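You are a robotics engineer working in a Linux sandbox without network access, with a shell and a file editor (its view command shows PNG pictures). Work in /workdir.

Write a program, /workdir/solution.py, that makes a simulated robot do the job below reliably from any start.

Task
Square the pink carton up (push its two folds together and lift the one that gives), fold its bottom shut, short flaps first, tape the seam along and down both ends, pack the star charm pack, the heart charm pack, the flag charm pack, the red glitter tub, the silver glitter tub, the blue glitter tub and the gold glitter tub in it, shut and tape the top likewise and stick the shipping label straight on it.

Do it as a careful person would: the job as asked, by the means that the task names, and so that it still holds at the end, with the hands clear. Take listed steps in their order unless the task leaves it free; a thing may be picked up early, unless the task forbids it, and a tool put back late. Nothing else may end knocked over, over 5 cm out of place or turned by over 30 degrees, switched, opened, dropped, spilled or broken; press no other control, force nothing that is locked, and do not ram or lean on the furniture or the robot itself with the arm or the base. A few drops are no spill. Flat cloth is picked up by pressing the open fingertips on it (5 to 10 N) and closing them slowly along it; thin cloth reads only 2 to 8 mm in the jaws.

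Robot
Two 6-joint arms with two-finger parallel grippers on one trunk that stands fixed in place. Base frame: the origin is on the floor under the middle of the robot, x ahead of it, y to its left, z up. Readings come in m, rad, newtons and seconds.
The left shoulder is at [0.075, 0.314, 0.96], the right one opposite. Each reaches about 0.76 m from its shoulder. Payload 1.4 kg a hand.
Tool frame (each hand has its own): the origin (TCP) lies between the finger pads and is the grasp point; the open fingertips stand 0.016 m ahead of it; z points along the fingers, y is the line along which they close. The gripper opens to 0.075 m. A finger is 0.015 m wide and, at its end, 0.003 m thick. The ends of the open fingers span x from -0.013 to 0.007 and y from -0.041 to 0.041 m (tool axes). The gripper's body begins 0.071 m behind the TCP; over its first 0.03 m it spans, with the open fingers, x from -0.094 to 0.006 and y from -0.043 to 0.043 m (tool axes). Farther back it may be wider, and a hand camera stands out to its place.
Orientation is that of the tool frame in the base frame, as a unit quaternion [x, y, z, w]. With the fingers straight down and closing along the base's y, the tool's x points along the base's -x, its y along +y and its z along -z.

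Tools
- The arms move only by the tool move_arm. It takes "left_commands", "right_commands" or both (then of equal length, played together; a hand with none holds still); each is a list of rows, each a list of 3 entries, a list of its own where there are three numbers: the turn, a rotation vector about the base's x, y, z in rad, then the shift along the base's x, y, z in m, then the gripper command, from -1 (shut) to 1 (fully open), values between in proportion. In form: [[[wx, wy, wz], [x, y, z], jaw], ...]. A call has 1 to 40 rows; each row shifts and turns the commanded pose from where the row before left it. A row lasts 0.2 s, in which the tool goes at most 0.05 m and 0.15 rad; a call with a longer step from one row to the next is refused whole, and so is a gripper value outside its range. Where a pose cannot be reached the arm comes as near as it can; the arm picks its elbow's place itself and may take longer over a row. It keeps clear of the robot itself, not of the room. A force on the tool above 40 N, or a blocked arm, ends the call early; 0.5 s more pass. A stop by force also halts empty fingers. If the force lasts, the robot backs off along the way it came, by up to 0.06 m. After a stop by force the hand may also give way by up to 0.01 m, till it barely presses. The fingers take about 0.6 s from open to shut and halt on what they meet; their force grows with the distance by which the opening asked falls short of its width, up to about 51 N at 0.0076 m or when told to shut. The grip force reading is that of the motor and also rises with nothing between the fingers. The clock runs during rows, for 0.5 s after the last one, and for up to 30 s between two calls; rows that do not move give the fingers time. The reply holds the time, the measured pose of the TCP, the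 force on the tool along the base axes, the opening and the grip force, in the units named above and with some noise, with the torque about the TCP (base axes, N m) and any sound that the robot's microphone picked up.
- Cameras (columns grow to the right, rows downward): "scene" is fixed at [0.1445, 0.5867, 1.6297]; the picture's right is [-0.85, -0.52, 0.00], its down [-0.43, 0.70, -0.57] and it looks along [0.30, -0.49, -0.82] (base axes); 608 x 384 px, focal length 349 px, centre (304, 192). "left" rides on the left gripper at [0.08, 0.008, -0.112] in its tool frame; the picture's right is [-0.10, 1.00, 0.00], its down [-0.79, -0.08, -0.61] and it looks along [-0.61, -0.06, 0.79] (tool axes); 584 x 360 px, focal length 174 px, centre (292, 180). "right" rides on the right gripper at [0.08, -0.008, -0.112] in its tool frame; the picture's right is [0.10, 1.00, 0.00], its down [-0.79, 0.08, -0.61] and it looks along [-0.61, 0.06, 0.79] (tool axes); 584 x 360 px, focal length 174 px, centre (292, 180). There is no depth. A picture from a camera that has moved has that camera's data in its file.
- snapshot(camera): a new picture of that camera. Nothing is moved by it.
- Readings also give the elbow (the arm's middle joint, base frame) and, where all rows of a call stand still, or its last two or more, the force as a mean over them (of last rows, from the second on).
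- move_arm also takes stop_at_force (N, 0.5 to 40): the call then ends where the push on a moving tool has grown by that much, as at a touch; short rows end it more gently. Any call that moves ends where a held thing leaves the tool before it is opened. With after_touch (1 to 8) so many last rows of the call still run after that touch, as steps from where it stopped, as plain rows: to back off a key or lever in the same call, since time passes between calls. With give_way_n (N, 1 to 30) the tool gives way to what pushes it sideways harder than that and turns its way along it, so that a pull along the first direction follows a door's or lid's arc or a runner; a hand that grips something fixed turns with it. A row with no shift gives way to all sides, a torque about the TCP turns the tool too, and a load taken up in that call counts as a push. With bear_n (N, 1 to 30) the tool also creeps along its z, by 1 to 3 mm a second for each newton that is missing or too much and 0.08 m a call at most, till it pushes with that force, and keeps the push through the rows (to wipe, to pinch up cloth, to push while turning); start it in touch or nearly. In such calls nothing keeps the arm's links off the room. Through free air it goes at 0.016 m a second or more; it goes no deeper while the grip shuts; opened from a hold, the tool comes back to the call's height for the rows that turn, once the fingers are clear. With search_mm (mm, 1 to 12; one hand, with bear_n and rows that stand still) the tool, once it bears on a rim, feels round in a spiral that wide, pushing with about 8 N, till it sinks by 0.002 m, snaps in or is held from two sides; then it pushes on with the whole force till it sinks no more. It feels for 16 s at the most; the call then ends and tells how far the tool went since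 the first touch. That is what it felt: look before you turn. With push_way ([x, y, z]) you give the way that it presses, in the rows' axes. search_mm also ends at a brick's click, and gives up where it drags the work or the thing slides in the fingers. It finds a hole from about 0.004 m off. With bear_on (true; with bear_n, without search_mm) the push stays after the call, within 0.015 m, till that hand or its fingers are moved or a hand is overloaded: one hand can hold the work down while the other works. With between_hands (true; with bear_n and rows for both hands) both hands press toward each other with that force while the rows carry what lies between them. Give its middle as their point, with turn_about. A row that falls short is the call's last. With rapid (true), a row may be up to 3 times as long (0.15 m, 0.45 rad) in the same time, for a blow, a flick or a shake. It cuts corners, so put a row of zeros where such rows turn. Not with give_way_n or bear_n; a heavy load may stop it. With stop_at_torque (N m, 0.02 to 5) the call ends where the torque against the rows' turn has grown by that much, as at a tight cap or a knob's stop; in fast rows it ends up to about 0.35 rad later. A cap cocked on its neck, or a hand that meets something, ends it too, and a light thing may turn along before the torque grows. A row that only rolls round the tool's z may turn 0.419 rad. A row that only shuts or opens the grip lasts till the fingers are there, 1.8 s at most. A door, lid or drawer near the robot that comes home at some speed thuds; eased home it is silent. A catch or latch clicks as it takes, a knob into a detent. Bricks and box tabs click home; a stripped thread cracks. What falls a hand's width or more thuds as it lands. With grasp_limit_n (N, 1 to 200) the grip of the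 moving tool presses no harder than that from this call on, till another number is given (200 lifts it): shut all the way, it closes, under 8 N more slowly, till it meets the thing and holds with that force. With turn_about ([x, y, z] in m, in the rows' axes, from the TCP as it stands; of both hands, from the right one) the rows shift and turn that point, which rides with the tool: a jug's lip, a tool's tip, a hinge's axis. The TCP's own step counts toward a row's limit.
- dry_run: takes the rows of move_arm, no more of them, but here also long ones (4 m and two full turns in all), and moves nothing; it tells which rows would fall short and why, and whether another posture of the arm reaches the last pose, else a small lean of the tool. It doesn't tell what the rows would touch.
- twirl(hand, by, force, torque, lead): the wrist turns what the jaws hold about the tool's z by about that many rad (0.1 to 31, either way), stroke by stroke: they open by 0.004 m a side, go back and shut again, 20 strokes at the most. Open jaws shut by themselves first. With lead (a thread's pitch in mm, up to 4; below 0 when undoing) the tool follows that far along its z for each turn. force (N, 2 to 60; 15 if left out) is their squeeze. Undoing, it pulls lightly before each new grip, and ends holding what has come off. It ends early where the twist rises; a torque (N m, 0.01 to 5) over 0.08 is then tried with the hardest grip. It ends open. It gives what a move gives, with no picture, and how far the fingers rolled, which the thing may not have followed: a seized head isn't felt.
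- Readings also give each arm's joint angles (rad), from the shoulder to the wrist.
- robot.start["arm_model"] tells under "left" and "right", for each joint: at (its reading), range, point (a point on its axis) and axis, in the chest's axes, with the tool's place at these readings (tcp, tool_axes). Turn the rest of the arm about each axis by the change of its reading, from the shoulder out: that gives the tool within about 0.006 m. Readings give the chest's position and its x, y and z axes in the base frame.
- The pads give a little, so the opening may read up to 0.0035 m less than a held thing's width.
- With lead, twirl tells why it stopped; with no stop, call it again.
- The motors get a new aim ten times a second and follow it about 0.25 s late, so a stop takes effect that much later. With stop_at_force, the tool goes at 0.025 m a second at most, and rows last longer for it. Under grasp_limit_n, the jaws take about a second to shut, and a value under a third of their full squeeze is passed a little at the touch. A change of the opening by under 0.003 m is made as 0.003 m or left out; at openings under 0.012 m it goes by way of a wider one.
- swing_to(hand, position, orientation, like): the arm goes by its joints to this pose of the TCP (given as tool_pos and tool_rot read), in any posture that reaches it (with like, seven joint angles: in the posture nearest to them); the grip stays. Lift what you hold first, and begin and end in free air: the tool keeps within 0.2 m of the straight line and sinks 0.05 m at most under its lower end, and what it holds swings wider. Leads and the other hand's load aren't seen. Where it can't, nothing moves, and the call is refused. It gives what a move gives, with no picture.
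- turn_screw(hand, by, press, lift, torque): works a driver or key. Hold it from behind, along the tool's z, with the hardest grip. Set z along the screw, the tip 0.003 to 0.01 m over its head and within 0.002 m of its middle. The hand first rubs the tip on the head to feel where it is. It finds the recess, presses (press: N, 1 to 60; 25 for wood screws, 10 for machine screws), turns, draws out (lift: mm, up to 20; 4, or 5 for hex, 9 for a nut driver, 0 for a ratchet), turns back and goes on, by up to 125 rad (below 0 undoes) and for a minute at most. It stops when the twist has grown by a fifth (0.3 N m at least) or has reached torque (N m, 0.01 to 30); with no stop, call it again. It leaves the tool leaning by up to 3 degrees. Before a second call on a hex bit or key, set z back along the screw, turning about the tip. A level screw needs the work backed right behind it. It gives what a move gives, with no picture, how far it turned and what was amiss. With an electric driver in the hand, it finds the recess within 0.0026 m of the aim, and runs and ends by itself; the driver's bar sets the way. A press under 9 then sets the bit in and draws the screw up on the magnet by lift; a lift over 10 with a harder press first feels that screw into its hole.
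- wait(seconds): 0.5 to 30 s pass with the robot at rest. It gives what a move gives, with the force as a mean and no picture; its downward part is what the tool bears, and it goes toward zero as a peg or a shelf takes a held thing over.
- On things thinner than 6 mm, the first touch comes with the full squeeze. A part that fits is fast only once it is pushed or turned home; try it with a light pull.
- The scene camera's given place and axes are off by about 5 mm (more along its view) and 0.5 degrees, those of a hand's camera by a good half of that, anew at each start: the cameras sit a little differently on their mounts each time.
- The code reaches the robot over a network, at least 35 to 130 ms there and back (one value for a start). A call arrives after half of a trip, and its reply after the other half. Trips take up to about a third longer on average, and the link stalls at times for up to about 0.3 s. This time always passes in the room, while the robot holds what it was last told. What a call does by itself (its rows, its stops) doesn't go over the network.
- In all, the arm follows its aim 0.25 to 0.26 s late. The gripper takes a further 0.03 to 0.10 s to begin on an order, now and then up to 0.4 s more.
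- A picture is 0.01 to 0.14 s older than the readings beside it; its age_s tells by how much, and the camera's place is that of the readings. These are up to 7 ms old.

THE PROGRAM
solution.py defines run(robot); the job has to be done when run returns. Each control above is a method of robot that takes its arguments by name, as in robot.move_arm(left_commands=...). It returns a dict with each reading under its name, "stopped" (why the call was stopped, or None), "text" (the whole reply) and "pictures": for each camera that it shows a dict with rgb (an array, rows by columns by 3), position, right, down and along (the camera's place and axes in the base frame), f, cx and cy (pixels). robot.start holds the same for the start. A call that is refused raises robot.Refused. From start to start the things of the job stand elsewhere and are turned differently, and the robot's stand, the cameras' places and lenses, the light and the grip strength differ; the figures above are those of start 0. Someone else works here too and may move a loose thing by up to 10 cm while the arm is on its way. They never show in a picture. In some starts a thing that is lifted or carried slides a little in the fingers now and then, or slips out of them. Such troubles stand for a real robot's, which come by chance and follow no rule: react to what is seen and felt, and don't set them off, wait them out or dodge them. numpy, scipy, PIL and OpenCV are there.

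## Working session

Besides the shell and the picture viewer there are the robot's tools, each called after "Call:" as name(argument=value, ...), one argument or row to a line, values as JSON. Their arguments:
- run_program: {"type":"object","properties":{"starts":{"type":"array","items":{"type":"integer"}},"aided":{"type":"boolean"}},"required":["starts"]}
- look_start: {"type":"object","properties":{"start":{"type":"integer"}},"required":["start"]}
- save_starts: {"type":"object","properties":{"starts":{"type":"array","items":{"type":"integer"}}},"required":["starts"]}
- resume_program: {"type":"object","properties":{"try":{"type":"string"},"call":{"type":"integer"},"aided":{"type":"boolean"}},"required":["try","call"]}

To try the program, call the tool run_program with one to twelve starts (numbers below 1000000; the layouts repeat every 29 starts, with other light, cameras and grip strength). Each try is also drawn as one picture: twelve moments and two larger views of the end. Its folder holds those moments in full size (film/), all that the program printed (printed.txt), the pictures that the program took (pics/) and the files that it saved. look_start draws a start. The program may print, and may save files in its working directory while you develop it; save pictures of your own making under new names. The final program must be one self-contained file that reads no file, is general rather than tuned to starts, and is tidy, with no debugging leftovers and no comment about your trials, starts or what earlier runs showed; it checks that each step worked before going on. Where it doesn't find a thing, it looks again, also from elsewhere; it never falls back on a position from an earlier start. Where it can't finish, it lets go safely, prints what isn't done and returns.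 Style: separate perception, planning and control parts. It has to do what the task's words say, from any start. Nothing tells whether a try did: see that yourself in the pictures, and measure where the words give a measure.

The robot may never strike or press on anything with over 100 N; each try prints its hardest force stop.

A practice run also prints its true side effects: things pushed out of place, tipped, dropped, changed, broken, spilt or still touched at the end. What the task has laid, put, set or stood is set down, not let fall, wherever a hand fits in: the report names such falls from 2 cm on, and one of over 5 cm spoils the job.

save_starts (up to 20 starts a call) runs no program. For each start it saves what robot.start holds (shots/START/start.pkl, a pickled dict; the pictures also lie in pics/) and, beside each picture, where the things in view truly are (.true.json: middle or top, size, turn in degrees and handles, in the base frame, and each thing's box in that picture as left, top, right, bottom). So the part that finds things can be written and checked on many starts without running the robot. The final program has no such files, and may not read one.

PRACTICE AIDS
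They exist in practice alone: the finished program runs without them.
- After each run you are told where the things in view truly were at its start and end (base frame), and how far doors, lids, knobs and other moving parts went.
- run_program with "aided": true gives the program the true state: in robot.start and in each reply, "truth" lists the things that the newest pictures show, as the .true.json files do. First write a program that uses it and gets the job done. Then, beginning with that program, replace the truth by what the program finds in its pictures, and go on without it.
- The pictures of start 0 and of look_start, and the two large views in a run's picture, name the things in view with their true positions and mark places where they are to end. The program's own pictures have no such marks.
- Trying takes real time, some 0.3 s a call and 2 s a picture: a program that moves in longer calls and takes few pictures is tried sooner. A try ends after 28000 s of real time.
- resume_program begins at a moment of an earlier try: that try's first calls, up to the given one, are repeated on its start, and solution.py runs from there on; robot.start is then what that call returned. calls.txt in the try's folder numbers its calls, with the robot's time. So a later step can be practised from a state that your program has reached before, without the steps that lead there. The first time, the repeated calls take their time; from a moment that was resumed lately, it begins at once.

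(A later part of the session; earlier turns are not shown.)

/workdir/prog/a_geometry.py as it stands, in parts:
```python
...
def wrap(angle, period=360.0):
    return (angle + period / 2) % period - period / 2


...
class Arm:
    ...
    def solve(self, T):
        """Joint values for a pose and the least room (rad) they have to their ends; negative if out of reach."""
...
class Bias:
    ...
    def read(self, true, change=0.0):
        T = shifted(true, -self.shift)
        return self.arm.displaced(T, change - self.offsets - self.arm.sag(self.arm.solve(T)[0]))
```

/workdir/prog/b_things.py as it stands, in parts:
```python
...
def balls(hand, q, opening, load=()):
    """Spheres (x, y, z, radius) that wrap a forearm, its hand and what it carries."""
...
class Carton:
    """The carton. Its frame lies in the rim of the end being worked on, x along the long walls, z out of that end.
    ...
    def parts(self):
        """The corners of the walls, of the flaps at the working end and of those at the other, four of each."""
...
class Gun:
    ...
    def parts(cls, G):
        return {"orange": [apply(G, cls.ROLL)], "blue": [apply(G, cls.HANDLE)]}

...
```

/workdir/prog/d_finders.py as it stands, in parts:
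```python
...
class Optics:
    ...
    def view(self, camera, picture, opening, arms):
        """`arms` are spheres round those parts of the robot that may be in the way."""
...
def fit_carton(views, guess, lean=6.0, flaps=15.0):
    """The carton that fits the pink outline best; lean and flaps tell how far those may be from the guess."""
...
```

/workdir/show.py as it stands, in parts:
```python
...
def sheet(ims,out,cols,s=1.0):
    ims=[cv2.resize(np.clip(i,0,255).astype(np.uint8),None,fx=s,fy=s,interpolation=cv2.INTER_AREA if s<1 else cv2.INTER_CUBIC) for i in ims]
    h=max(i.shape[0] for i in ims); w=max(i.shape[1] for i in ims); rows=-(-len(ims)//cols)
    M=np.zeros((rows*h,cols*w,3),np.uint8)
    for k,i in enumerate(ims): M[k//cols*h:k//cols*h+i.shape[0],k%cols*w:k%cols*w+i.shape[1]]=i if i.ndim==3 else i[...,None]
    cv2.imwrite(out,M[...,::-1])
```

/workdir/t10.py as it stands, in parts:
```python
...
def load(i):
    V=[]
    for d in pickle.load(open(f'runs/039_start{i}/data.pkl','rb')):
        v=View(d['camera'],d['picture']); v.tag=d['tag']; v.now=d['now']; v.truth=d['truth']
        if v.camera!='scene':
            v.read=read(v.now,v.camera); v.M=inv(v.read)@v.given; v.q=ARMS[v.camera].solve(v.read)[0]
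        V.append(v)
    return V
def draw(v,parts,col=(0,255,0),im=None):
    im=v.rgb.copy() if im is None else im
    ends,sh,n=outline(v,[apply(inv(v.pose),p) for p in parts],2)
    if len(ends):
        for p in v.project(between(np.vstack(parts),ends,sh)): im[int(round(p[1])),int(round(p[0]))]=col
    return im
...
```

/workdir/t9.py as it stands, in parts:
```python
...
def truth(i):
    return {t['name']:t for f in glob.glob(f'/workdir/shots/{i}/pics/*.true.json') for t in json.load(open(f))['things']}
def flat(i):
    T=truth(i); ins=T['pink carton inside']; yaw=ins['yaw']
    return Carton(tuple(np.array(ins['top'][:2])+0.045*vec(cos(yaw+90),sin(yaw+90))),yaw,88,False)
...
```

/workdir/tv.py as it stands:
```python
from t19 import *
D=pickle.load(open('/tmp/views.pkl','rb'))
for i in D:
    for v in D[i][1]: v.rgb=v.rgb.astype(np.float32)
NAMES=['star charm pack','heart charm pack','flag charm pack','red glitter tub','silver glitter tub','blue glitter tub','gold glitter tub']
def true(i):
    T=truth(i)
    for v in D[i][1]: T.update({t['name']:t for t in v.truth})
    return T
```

View /workdir/start0/pics/000_scene.png

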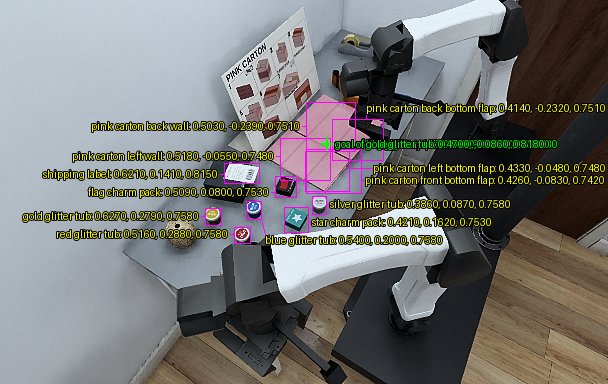

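```bash
cd /workdir; ls runs/030_start6 runs/038_start6; for n in 017 023 026 029 030 033 036; do for f in runs/${n}_*/solution.py; do echo "## $f"; cat $f | cut -c1-260; done; done 2>/dev/null | head -120
```

```text
runs/030_start6:
calls.txt
film
film.png
pics
printed.txt
s001_right_.pkl
s002_right_.pkl
s003_right_.pkl
s004_scene_.pkl
s005_left_.pkl
s006_left_.pkl
s007_scene_.pkl
s008_left_.pkl
s009_scene_.pkl
s010_scene_.pkl
s011_scene_.pkl
s012_scene_.pkl
s013_scene_.pkl
s014_scene_.pkl
s015_scene_.pkl
s016_scene_.pkl
s017_scene_.pkl
s018_right_.pkl
s019_scene_.pkl
s020_scene_.pkl
s021_scene_.pkl
s022_scene_.pkl
s023_left_.pkl
s024_right_.pkl
solution.py
trace.pkl

runs/038_start6:
calls.txt
film
film.png
pics
printed.txt
s001_scene_.pkl
s002_scene_.pkl
s003_scene_.pkl
s004_scene_.pkl
s005_scene_.pkl
s006_scene_.pkl
s007_scene_.pkl
s008_scene_.pkl
s009_scene_.pkl
s010_scene_.pkl
solution.py
trace.pkl
## runs/017_start6/solution.py
import sys; sys.path.insert(0,'/workdir/src')
from exp import *
def run(robot):
    g=Dev(robot); h=g.hands['left']; h.sent=g.read_pose('left'); h.aim=g.pose('left')
    g.move(right=shifted(g.aim('right'),[-0.02,-0.03,0.06]),left=[shifted(g.aim('left'),[0,0.03,0.06]),eye([0.42,-0.16,0.85],0.46,yaw=-70,pitch=55)]); g.look('left'); g.log('rest')
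    stand_up(g,(0.42,-0.16)); pad()
## runs/023_start6/solution.py
import sys; sys.path.insert(0,'/workdir/src')
from exp2 import *
def run(robot):
    g=Dev(robot); g.look('left'); b=box_near(g,-90); print(vars(b))
    g.move(right=frame([0.42,-0.3,1.02],tool([0,0,0],pitch=25)[:3,:3]))
    overbend(g,b,(72,35),142)
    pad()
## runs/026_start6/solution.py
import sys; sys.path.insert(0,'/workdir/src')
from exp2 import *
def run(robot):
    g=Dev(robot); g.look('left'); b=box_near(g,0); g.log('start'); print(vars(b))
    spread(g,b)
    long_left(g,b)
    pad()
## runs/029_start6/solution.py
import sys; sys.path.insert(0,'/workdir/src')
from exp2 import *
def run(robot):
    g=Dev(robot); g.look('left'); b=box_near(g,-90); g.log('start')
    g.move(left=shifted(g.aim('left'),0.03*Z),right=shifted(g.aim('right'),0.03*Z))
    for h in HANDS: g.resync(h,shifted(g.aim(h),[0,0.02*SIDE[h],0.02]))
    g.solids=box_solids(b); watch(g)
    spread(g,b); goal=Box([0.42,-0.16],-65,b.shear); steer(g,b,goal); b=known(g,goal); print(vars(b))
    grip_fold(g,b,'left',56); watch(g)
    goal2=Box([0.42,-0.14],0,b.shear); steer(g,goal,goal2); let_flaps(g,goal2); b=known(g,goal2); print(vars(b))
    shut_long(g,b)
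    pad()
## runs/030_start6/solution.py
import sys; sys.path.insert(0,'/workdir/src')
from exp2 import *
def run(robot):
    g=Dev(robot); b=Box([0.4296,-0.1577],-70,-2.6); g.log('start')
    g.relax('right'); g.move(right=[0.0,0.0,0.0,inner(b,0.03,-0.035,lean=20),inner(b,0.09,-0.045,20)]); g.solids=box_solids(b)
    g.move(right=g.way('right',eye([0.42,-0.15,0.88],0.40,'right',yaw=40,pitch=35))); g.look('right'); g.log('out')
    for a in (58,72): g.track(left=[gp(b,'left',a)]); g.look('right'); g.log(f'fold{a}')
    g.relax(); g.move(left=gp(b,'left',40))
    b2=Box([0.42,-0.14],-25,-2.6); carry(g,'left',b,b2,40); unhand(g,'left',b2,40); g.solids=box_solids(b2); watch(g); g.look('left'); b=known(g,b2); print(vars(b))
    h='right'; a0=-19
    g.move(**{h:[0.2]+g.way(h,gp(b,h,a0,back=0.075))}); g.correct(h); g.move(**{h:gp(b,h,a0)},speed=0.1); g.correct(h); g.move(**{h:[gp(b,h,a0),-1]},hold=3); g.log('grip'); print(g.width(h))
    b2=Box([0.42,-0.14],0,-2.6); carry(g,h,b,b2,a0); g.look('left'); b=known(g,b2); print(vars(b))
    press_down(g,b,'left',39,t=0.02)
    for a in (0,20,40,55,68): g.track(right=[gp(b2,h,a)]); g.look('scene'); g.log(f'fold{a}')
    unhand(g,h,b2,37); press_down(g,b,h,37,t=-0.0)
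    g.memo['b']=b; g.move(right=[-1]); g.look('left'); g.look('right')
    pad()
## runs/033_start6/solution.py
import sys; sys.path.insert(0,'/workdir/src')
from exp3 import *
def run(robot):
    g=Dev(robot); g.look('left'); b=known(g,Box([0.395,-0.143],0,2)); b.rim=0.917; print(vars(b)); g.memo['b']=b; g.solids=box_solids(b,0.005,0)
    e=LONG/2+0.002; r=0.01
    P=[(e+r*np.sin(a*D),r*np.cos(a*D),72,a) for a in (68,45,22,0)]+[(s,r,68,0) for s in (0.09,0.065,0.04)]
    for i,p in enumerate(P):
        g.track(right=[gun_leg(g,b,*p,F=4)],speed=0.05); g.hands['right'].trim*=0.5; g.log(f'p{i}'); gun_state(g,b)
    g.look('left'); g.look('scene')
    g.relax('left'); L=g.aim('left'); g.move(left=[shifted(L,[0,0,0.01]),shifted(L,[-0.02,0.08,0.03])],speed=0.05); g.look('left'); g.log('off')
    g.move(left=g.sweep('left',eye([0.50,-0.14,0.9],0.25,yaw=-75,pitch=50))); g.look('left'); g.look('scene'); g.log('look')
    P=[(s,r,th,0) for s,th in zip(np.linspace(0.04,-e,7)[1:],(60,50,42,36,36,36))]
    for i,p in enumerate(P):
        g.track(right=[gun_leg(g,b,*p,F=4)],speed=0.05); g.hands['right'].trim*=0.5; g.log(f'q{i}',['right']); gun_state(g,b)
        if i in (2,5): g.look('left'); g.look('scene')
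    pad()
## runs/036_start6/solution.py
import sys; sys.path.insert(0,'/workdir/src')
from exp3 import *
def run(robot):
    g=Dev(robot); b=g.memo['b']
    e=LONG/2+0.002; r=0.01
    g.move(left=[1]+g.sweep('left',eye([0.36,-0.14,0.86],0.27,yaw=-48,pitch=52))); g.look('left')
    def go(tag,s,z,th,F=0,look=False):
        g.track(right=[gun_leg(g,b,s,z,th,-90,F=F)],speed=0.04); g.hands['right'].trim*=0.5
        if look: g.look('left')
        g.log(tag,['right']); gun_state(g,b)
    go('away',-e-0.035,-0.03,38,look=True)
    go('up',-e-0.016,-0.008,34)
    for i,z in enumerate((-0.012,-0.025,-0.038,-0.05)): go(f'q{i}',-e-r+0.006*(i+1),z,34,1,i in(1,3))
    for th in (42,50,58,66): go(f'th{th}',-e-r+0.024,-0.05,th,1,th in(50,66))
    go('away',-e-0.03,-0.05,60,look=True)
    go('away',-e-0.04,0.03,60,look=True)
    pad()
```

```bash
cd /workdir; cat > t24.py <<'E'
from t9 import *
import matplotlib
E
python3 -c "import matplotlib" ; python3 - <<'E'
import sys; sys.path.insert(0,'/workdir')
from t9 import *
for i in range(29):
    T=truth(i); c=flat(i)
    f=lambda k: ('(%.2f,%.2f)'%tuple((T[k].get('centre') or T[k].get('top'))[:2]) if k in T else '-')
    print(i,'C(%.2f,%.2f,%.0f)'%(*c.place,c.yaw+90),' '.join(f(k.name) for k in GOODS),'L',f('shipping label'),T.get('shipping label',{}).get('yaw'),'G',f('blue tape gun'))
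E
cat lay.py | head -30
```

```text
0 C(0.51,-0.09,-5) (0.42,0.16) (0.43,0.28) (0.51,0.08) (0.52,0.29) (0.39,0.09) (0.54,0.20) (0.63,0.28) L (0.62,0.14) -70.0 G -
1 C(0.53,-0.23,0) (0.55,0.02) (0.45,0.10) (0.58,-0.07) (0.47,-0.04) (0.38,0.02) (0.62,0.15) (0.39,0.10) L (0.67,0.02) -90.0 G -
2 C(0.42,-0.18,0) (0.28,0.17) (0.38,0.17) (0.40,-0.01) (0.49,0.16) (0.50,0.04) (0.53,-0.04) (0.31,0.01) L (0.57,0.07) -90.0 G -
3 C(0.44,-0.14,-1) (0.39,0.16) (0.47,0.17) (0.46,0.02) (0.33,0.07) (0.39,0.07) (0.38,0.26) (0.31,0.17) L (0.55,0.11) -88.0 G -
4 C(0.46,-0.23,-19) (0.42,0.03) (0.43,0.13) (0.49,-0.07) (0.50,0.12) (0.27,-0.16) (0.32,0.07) (0.29,-0.07) L (0.59,0.01) -97.0 G -
5 C(0.50,-0.21,11) (0.40,0.08) (0.56,0.09) (0.51,-0.04) (0.41,-0.02) (0.59,0.22) (0.49,0.18) (0.36,-0.08) L (0.68,0.14) -102.0 G -
6 C(0.42,-0.18,0) (0.48,0.13) (0.35,0.06) (0.46,-0.02) (0.27,-0.04) (0.47,0.05) (0.28,0.09) (0.55,0.17) L (0.57,0.07) -90.0 G -
7 C(0.34,-0.26,15) (0.51,0.21) (0.41,0.14) (0.49,-0.04) (0.33,-0.01) (0.52,-0.16) (0.32,0.06) (0.39,-0.08) L (0.57,0.07) -90.0 G -
8 C(0.48,-0.24,7) (0.45,-0.03) (0.53,0.12) (0.45,0.21) (0.67,-0.00) (0.54,0.00) (0.65,-0.09) (0.61,0.10) L (0.74,0.07) -92.0 G -
9 C(0.49,-0.13,3) (0.41,0.02) (0.57,0.23) (0.55,0.04) (0.56,0.12) (0.46,0.23) (0.37,0.20) (0.40,0.10) L (0.65,0.13) -93.0 G -
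10 C(0.53,-0.14,0) (0.61,0.06) (0.48,0.14) (0.50,0.05) (0.58,0.17) (0.39,0.15) (0.66,0.22) (0.39,0.04) L (0.67,0.12) -90.0 G -
11 C(0.48,-0.19,4) (0.44,0.08) (0.51,0.16) (0.52,0.04) (0.35,0.06) (0.61,0.15) (0.39,0.19) (0.41,-0.01) L (0.63,0.01) -66.0 G -
12 C(0.44,-0.23,3) (0.43,0.11) (0.35,0.23) (0.54,-0.01) (0.54,0.13) (0.37,-0.03) (0.31,0.06) (0.51,0.21) L (0.62,0.07) -90.0 G -
13 C(0.53,-0.14,0) (0.52,0.14) (0.57,0.22) (0.60,0.04) (0.51,0.03) (0.45,0.15) (0.64,0.13) (0.45,0.32) L (0.73,0.12) -70.0 G -
14 C(0.55,-0.27,-13) (0.61,0.13) (0.41,0.08) (0.52,0.07) (0.42,-0.05) (0.61,-0.10) (0.61,0.00) (0.50,-0.02) L (0.69,0.02) -92.0 G -
15 C(0.44,-0.24,2) (0.51,0.08) (0.41,-0.07) (0.39,0.04) (0.56,-0.00) (0.60,0.12) (0.39,0.12) (0.47,0.00) L (0.69,0.06) -104.0 G -
16 C(0.55,-0.21,-9) (0.42,0.03) (0.61,0.20) (0.50,0.01) (0.38,-0.11) (0.57,0.09) (0.37,0.15) (0.61,-0.00) L (0.68,0.07) -95.0 G -
17 C(0.45,-0.15,13) (0.45,0.12) (0.56,0.28) (0.55,0.06) (0.32,0.08) (0.48,0.25) (0.37,0.22) (0.43,0.04) L (0.64,0.08) -95.0 G -
18 C(0.40,-0.11,3) (0.53,0.22) (0.60,0.27) (0.52,0.11) (0.37,0.06) (0.34,0.15) (0.43,0.19) (0.45,0.12) L (0.64,0.14) -107.0 G -
19 C(0.52,-0.22,7) (0.53,-0.04) (0.52,0.03) (0.60,0.13) (0.36,-0.12) (0.45,-0.06) (0.43,0.11) (0.41,0.03) L (0.69,0.06) -101.0 G -
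20 C(0.54,-0.27,3) (0.41,0.11) (0.72,0.09) (0.59,-0.08) (0.41,-0.00) (0.40,0.20) (0.55,0.10) (0.49,-0.05) L (0.69,-0.02) -96.0 G -
21 C(0.49,-0.22,6) (0.56,0.09) (0.45,0.18) (0.65,0.20) (0.56,-0.05) (0.45,0.03) (0.53,0.16) (0.44,-0.05) L (0.72,0.04) -101.0 G -
22 C(0.50,-0.15,0) (0.50,0.10) (0.43,0.23) (0.58,0.14) (0.35,0.00) (0.55,0.01) (0.43,0.01) (0.40,0.14) L (0.67,0.19) -96.0 G -
23 C(0.53,-0.27,4) (0.48,-0.02) (0.52,0.15) (0.58,-0.04) (0.42,0.05) (0.40,0.18) (0.71,0.11) (0.59,0.17) L (0.68,-0.00) -94.0 G -
24 C(0.50,-0.23,-2) (0.47,-0.07) (0.66,0.20) (0.69,-0.10) (0.47,0.11) (0.51,0.00) (0.57,0.09) (0.62,0.01) L (0.72,0.02) -90.0 G -
25 C(0.43,-0.28,-7) (0.44,-0.01) (0.53,-0.03) (0.55,0.13) (0.28,-0.03) (0.29,-0.10) (0.37,0.09) (0.42,0.15) L (0.61,-0.03) -88.0 G -
26 C(0.42,-0.24,-5) (0.54,0.07) (0.34,0.18) (0.50,-0.05) (0.39,-0.07) (0.43,0.14) (0.43,0.06) (0.34,0.04) L (0.64,0.05) -95.0 G -
27 C(0.51,-0.17,0) (0.48,0.03) (0.47,0.14) (0.66,0.08) (0.65,-0.01) (0.68,0.24) (0.45,0.24) (0.57,0.10) L (0.74,0.03) -80.0 G -
28 C(0.40,-0.20,17) (0.55,0.03) (0.44,0.12) (0.54,0.15) (0.35,0.06) (0.34,0.17) (0.36,-0.01) (0.46,0.04) L (0.63,0.15) -87.0 G -
import sys,json,glob; sys.path.insert(0,'/workdir/src')
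from dev import *
def layout(i):
    T={}
    for f in glob.glob(f'/workdir/shots/{i}/pics/*.true.json'):
        for t in json.load(open(f))['things']: T[t['name']]=t
    ins=T['pink carton inside']; C=frame(ins['top'][:2]+[TABLE],rot(Z,(ins['yaw']+90)*D))@frame([0.045,0,0])
    return T,C
if __name__=='__main__':
  for i in range(29):
    T,C=layout(i)
    it=sorted([tuple(np.round(apply(inv(C),t['centre'])[:2]*1e3).astype(int)-[0,110]) for k,t in T.items() if 'tub' in k or 'pack' in k],key=lambda p:p[1])
    al=np.array([t['centre'] for k,t in T.items() if 'tub' in k or 'pack' in k])
    print(i,np.round(C[:2,3],3),T['pink carton inside']['yaw']+90,'near',[(int(a),int(b)) for a,b in it[:3]],'items x',al[:,0].min(),al[:,0].max(),'y',al[:,1].min(),al[:,1].max(),'reach %.2f'%np.hypot(al[:,0]-.06,al[:,1]-.3).max())Traceback (most recent call last):
  File "<string>", line 1, in <module>
    import matplotlib
ModuleNotFoundError: No module named 'matplotlib'
```

```bash
cd /workdir; cat show.py | tail -8; for n in 016 017 020 021 022 023 024 025 026 029 030 031 033 036 038; do echo -n "$n: "; ls runs/${n}_*/ | grep pkl | grep -v trace | sed 's/_.pkl//;s/^s0//' | tr '\n' ' '; echo; done; ls /tmp/views.pkl
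```

```text
import cv2,numpy as np
def sheet(ims,out,cols,s=1.0):
    ims=[cv2.resize(np.clip(i,0,255).astype(np.uint8),None,fx=s,fy=s,interpolation=cv2.INTER_AREA if s<1 else cv2.INTER_CUBIC) for i in ims]
    h=max(i.shape[0] for i in ims); w=max(i.shape[1] for i in ims); rows=-(-len(ims)//cols)
    M=np.zeros((rows*h,cols*w,3),np.uint8)
    for k,i in enumerate(ims): M[k//cols*h:k//cols*h+i.shape[0],k%cols*w:k%cols*w+i.shape[1]]=i if i.ndim==3 else i[...,None]
    cv2.imwrite(out,M[...,::-1])
016: 01_left 02_right 03_scene 04_scene 05_scene 06_left 07_scene 
017: 01_left 02_right 03_scene 04_right 05_scene 06_right 07_scene 08_scene 
020: 01_left 02_left 03_left 04_left 05_left 06_left 07_left 08_left 09_left 10_left 11_left 12_scene 
021: 01_left 02_left 03_left 04_left 05_left 06_left 07_left 08_left 09_left 10_left 11_left 12_scene 
022: 01_left 02_left 03_left 04_left 05_left 06_left 07_left 08_left 09_left 10_left 11_left 12_left 13_left 14_scene 
023: 01_left 02_scene 03_scene 04_scene 05_scene 06_left 07_right 08_scene 
024: 01_left 02_left 03_scene 04_scene 05_scene 06_scene 07_left 08_right 09_left 10_right 11_scene 
025: 01_left 02_left 03_scene 04_scene 05_scene 06_scene 07_left 08_right 09_left 10_right 11_scene 
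026: 01_left 02_right 03_right 04_left 05_left 06_left 07_right 08_scene 09_scene 10_scene 11_scene 12_right 
029: 01_left 02_left 03_left 04_scene 05_scene 06_scene 07_scene 08_left 09_left 10_left 11_right 12_scene 13_scene 14_scene 15_scene 16_scene 17_scene 18_scene 19_left 20_right 
030: 01_right 02_right 03_right 04_scene 05_left 06_left 07_scene 08_left 09_scene 10_scene 11_scene 12_scene 13_scene 14_scene 15_scene 16_scene 17_scene 18_right 19_scene 20_scene 21_scene 22_scene 23_left 24_right 
031: 01_left 02_left 03_right 04_scene 05_right 06_left 07_scene 08_left 09_scene 10_left 11_scene 12_left 13_scene 
033: 01_left 02_left 03_scene 04_left 05_left 06_scene 07_left 08_scene 09_left 10_scene 
036: 01_left 02_left 03_left 04_left 05_left 06_left 07_left 08_left 
038: 01_scene 02_scene 03_scene 04_scene 05_scene 06_scene 07_scene 08_scene 09_scene 10_scene 
/tmp/views.pkl
```

```bash
cd /workdir; cat > t24.py <<'E'
from tv import *
op=D[6][0]
def old(n,k):
    f=glob.glob(f'runs/{n:03d}_*/s{k:03d}_*.pkl')[0]; d=pickle.load(open(f,'rb')); now=d['now']
    arms=np.vstack([balls(h,ARMS[h].solve(read(now,h))[0],now[h+'_width']) for h in HANDS if h!=d['camera']])
    v=op.view(d['camera'],d,now.get(d['camera']+'_width',0),arms); v.truth={t['name']:t for t in d['truth']}; return v
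def told(v):
    return ' '.join(f"{k[12:] or 'C'}:"+(f"{t['now']:.0f}" if 'now' in t else f"{t.get('centre')} {t['yaw']:.0f}") for k,t in v.truth.items() if k.startswith('pink') and (k=='pink carton' or abs(t.get('now',0))>1))
if __name__=='__main__':
  L=[(16,6),(17,1),(17,8),(22,13),(23,1),(23,6),(23,7),(23,8),(29,3),(30,1),(30,6),(30,24)]
  V=[old(*a) for a in L]
  for a,v in zip(L,V): print(a,told(v))
  sheet([v.rgb*(0.6+0.4*v.clear[...,None]) for v in V],'v/a.png',3,0.85)
E
rm -f v/a.png; python3 t24.py
```

```text
(16, 6) C:[0.516, -0.16, 0.852] -179 back bottom flap:-22 back wall:130 right wall:50 left bottom flap:1
(17, 1) C:[0.425, -0.196, 0.742] -93 back wall:96 right wall:84 front bottom flap:1
(17, 8) C:[0.448, -0.073, 0.866] -178 back bottom flap:-13 back wall:102 left bottom flap:1 right wall:78 left wall:78
(22, 13) C:[0.536, -0.149, 0.866] 87 left bottom flap:35 left wall:85 front bottom flap:-2 back bottom flap:-18 back wall:95 right bottom flap:72 right wall:85
(23, 1) C:[0.536, -0.149, 0.866] 87 left bottom flap:35 left wall:85 front bottom flap:-2 back bottom flap:-18 back wall:95 right bottom flap:72 right wall:85
(23, 6) C:[0.547, -0.137, 0.866] 88 right bottom flap:74 left bottom flap:94 left wall:87 front bottom flap:-2 right wall:87 back bottom flap:-18 back wall:93
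(23, 7) C:[0.547, -0.137, 0.866] 88 right bottom flap:74 left bottom flap:94 left wall:87 front bottom flap:-2 right wall:87 back bottom flap:-18 back wall:93
(23, 8) C:[0.547, -0.137, 0.866] 88 right bottom flap:74 left bottom flap:94 left wall:87 front bottom flap:-2 right wall:87 back bottom flap:-18 back wall:93
(29, 3) C:[0.502, -0.135, 0.866] 110 back wall:93 back bottom flap:-19 left bottom flap:121 right bottom flap:91 left wall:87 back top flap:1 right wall:87
(30, 1) C:[0.512, -0.136, 0.879] 109 right bottom flap:84 front bottom flap:43 right wall:87 back bottom flap:-19 back wall:93 left bottom flap:98
(30, 6) C:[0.449, -0.055, 0.866] 163 back bottom flap:-19 right bottom flap:81 front bottom flap:31 right wall:87 back wall:93
(30, 24) C:[0.416, -0.065, 0.866] 179 back bottom flap:90 front bottom flap:89 right bottom flap:90 back wall:93 right wall:87
```

View /workdir/v/a.png

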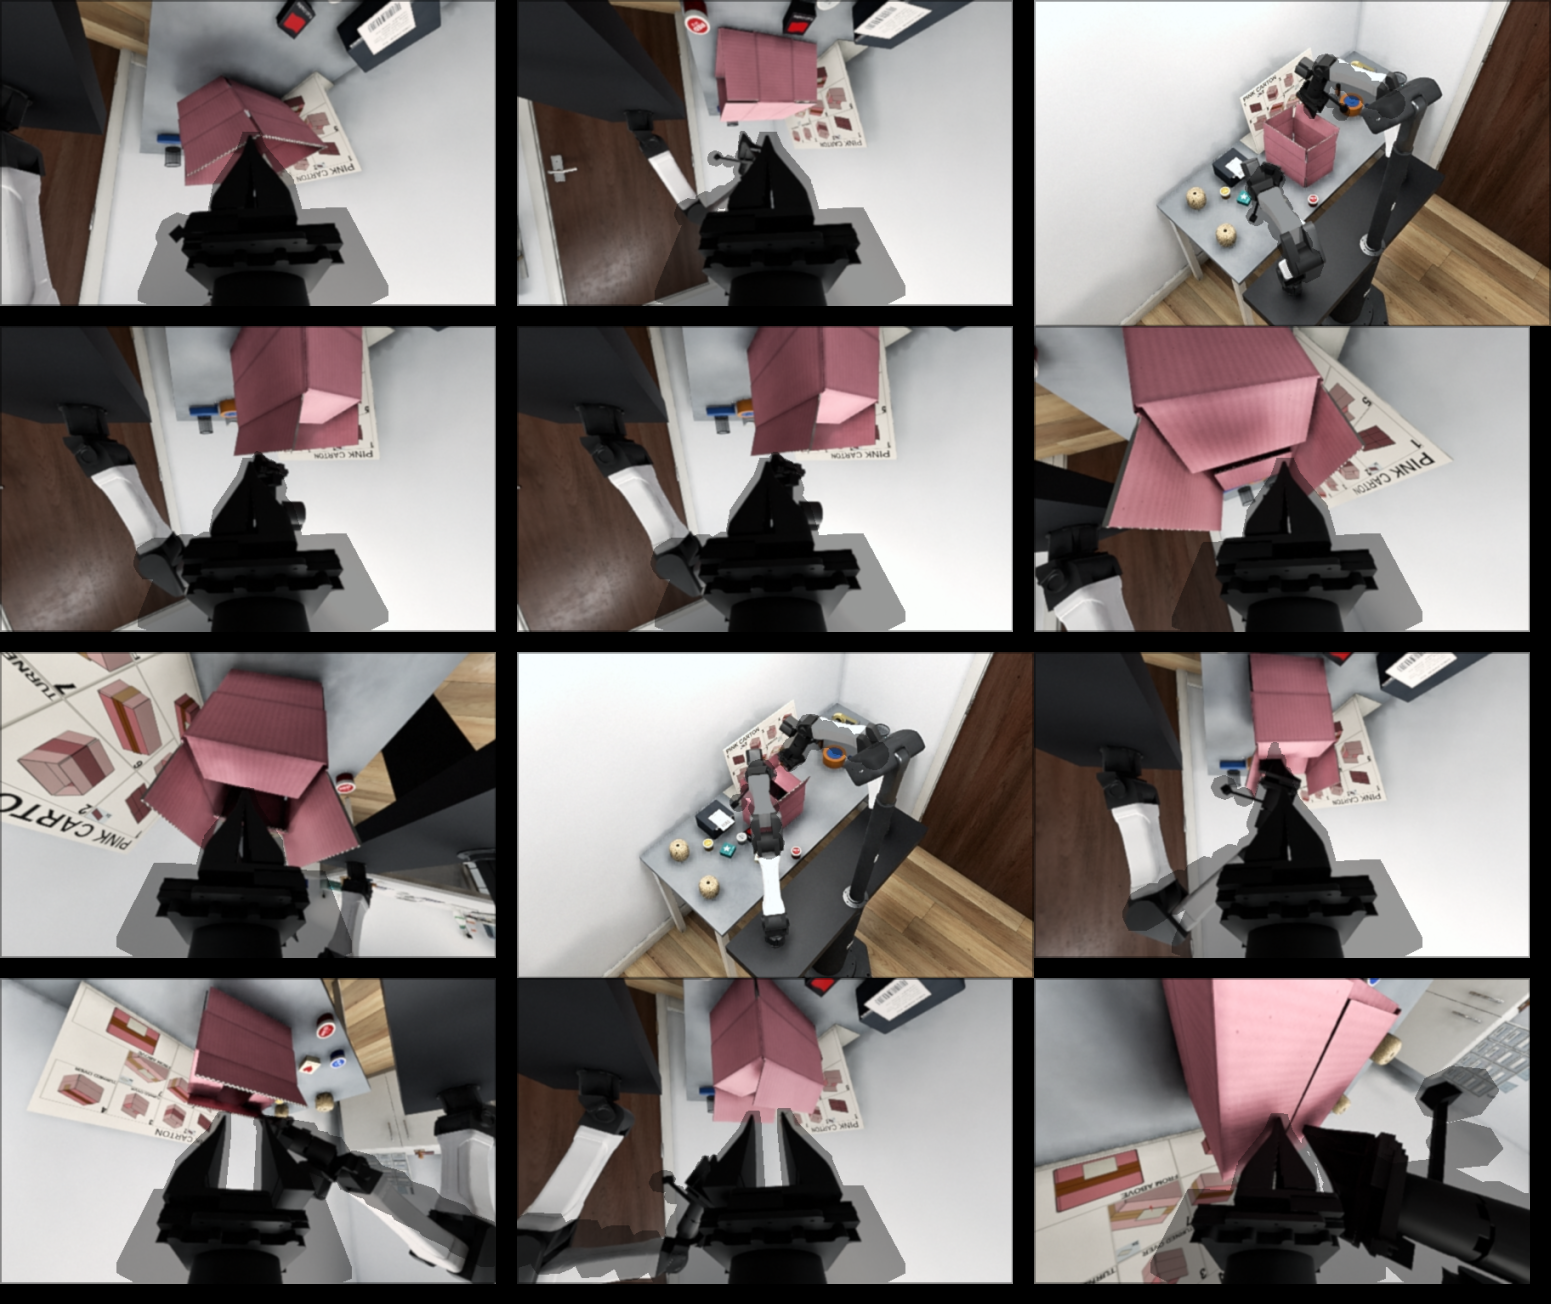

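```bash
cd /workdir; cat > t25.py <<'E'
from t24 import *
def true_carton(T):
    f=T['pink carton']; g=lambda k,d=0: T.get('pink carton '+k,{}).get('now',d)
    a=g('right wall',None) or g('left wall',None) or 180-g('back wall'); lean=90-a; yaw=wrap(f['yaw']+180)
    c=np.array(f['centre'])-rot(Z,yaw)@(vec(sin(lean),cos(lean),0)*SHORT/2+Y*BOARD/2)
    return Carton(c[:2],yaw,lean,True,False,(g('front bottom flap'),g('back bottom flap'),g('right bottom flap'),g('left bottom flap')))
rng=np.random.default_rng(0); ims=[]
for L in ([(17,8)],[(22,13),(22,14)],[(23,6),(23,7),(23,8)],[(30,6),(30,7)],[(30,1)],[(30,8),(30,9)],[(24,9),(24,10),(24,11)]):
    V=[old(*a) for a in L]; T={}
    for v in V[::-1]: T.update(v.truth)
    c=true_carton(T); print(L,np.array(c.place),round(c.yaw),c.lean,c.flaps)
    for k in range(3):
        g=replace(c,place=c.place+rng.normal(0,0.012,2),yaw=c.yaw+rng.normal(0,6),lean=c.lean+rng.normal(0,4),flaps=tuple(c.flaps+rng.normal(0,8,4)))
        f,fit=fit_carton(V,g); print('    ',(f.place-c.place)*1e3,np.r_[f.yaw-c.yaw,f.lean-c.lean],np.subtract(f.flaps,c.flaps).round(),round(fit.agreement,2),fit.count)
    ims+=[draw(v,f.parts()) for v in V[:2]]
sheet(ims[:12],'v/a.png',3,0.85)
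E
rm -f v/a.png; python3 t25.py
```

```text
[(17, 8)] [  0.4  -0.1] 2 11.900000000000006 (1.0, -13.1, -0.0, 1.2)
     [ -0.3  -0.8] [  1.1  -0.1] [ -4.0   5.0  10.0   4.0] 0.85 44
     [ -1.0  -2.4] [  0.7  -0.1] [-12.0   5.0  -1.0 -10.0] 0.78 45
     [ -0.9  -0.5] [  1.0  -0.0] [ -2.0   5.0  -1.0   4.0] 0.81 47
[(22, 13), (22, 14)] [  0.5  -0.1] -93 4.799999999999997 (-1.5, -18.4, 72.1, 34.7)
     [  3.5  -1.3] [ -3.2   1.1] [-19.0  -2.0 -12.0  -2.0] 0.79 114
     [  1.4  -1.0] [ -1.3   1.2] [-18.0  -2.0   6.0  12.0] 0.77 113
     [  0.4  -2.1] [  1.0   0.5] [ -8.0   3.0  12.0  16.0] 0.79 107
[(23, 6), (23, 7), (23, 8)] [  0.5  -0.1] -92 2.5999999999999943 (-1.5, -18.4, 73.7, 94.5)
     [  3.2   2.3] [ -0.0  -2.9] [-10.0   4.0 -10.0   0.0] 0.52 162
     [  4.6   6.0] [ -0.6  -0.4] [  1.0   1.0  14.0  -7.0] 0.63 188
     [  1.6  -1.4] [  0.2  -0.6] [  2.0   3.0   0.0   4.0] 0.62 187
[(30, 6), (30, 7)] [  0.4  -0.1] -17 2.5999999999999943 (31.1, -18.7, 80.6, 88.3)
     [ -2.6 -15.8] [  9.3  -0.4] [ -6.0  -2.0   0.0  15.0] 0.59 83
     [ -1.4 -13.2] [  6.4  -1.1] [ -6.0  -4.0   5.0  10.0] 0.58 83
     [ -1.1 -12.2] [  5.7  -1.1] [ -6.0  -4.0   2.0   8.0] 0.59 84
[(30, 1)] [  0.4  -0.2] -71 2.5999999999999943 (42.9, -19.0, 83.6, 97.7)
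     [  4.1   3.4] [  1.3   0.7] [ 15.0  -9.0  -3.0  -8.0] 0.66 85
     [  3.5   3.2] [  1.3   0.5] [-18.0  -9.0  -6.0   8.0] 0.76 84
     [  5.2   3.6] [  1.5   1.2] [ 35.0  -8.0   7.0  13.0] 0.7 87
[(30, 8), (30, 9)] [  0.4  -0.1] 1 2.5999999999999943 (30.9, -18.8, 80.6, 88.3)
     [  0.1  -6.4] [  2.1   0.4] [  1.0   4.0 -11.0   2.0] 0.77 99
     [  0.2  -6.2] [  1.8   0.5] [ 15.0   7.0  -0.0   8.0] 0.78 99
     [  6.0  -9.2] [ -1.2   1.9] [  1.0   5.0   3.0   3.0] 0.67 85
[(24, 9), (24, 10), (24, 11)] [  0.4  -0.1] -104 2.799999999999997 (-1.4, -19.1, 73.3, 77.4)
     [  1.8  -2.4] [ -0.1  -0.1] [  7.0  -0.0 -19.0  -1.0] 0.75 205
     [  0.4  -3.9] [  0.4  -0.1] [  2.0  -0.0 -27.0 -13.0] 0.77 207
     [  0.9  -3.4] [  0.2  -0.1] [  3.0  -1.0 -18.0 -13.0] 0.76 202
```

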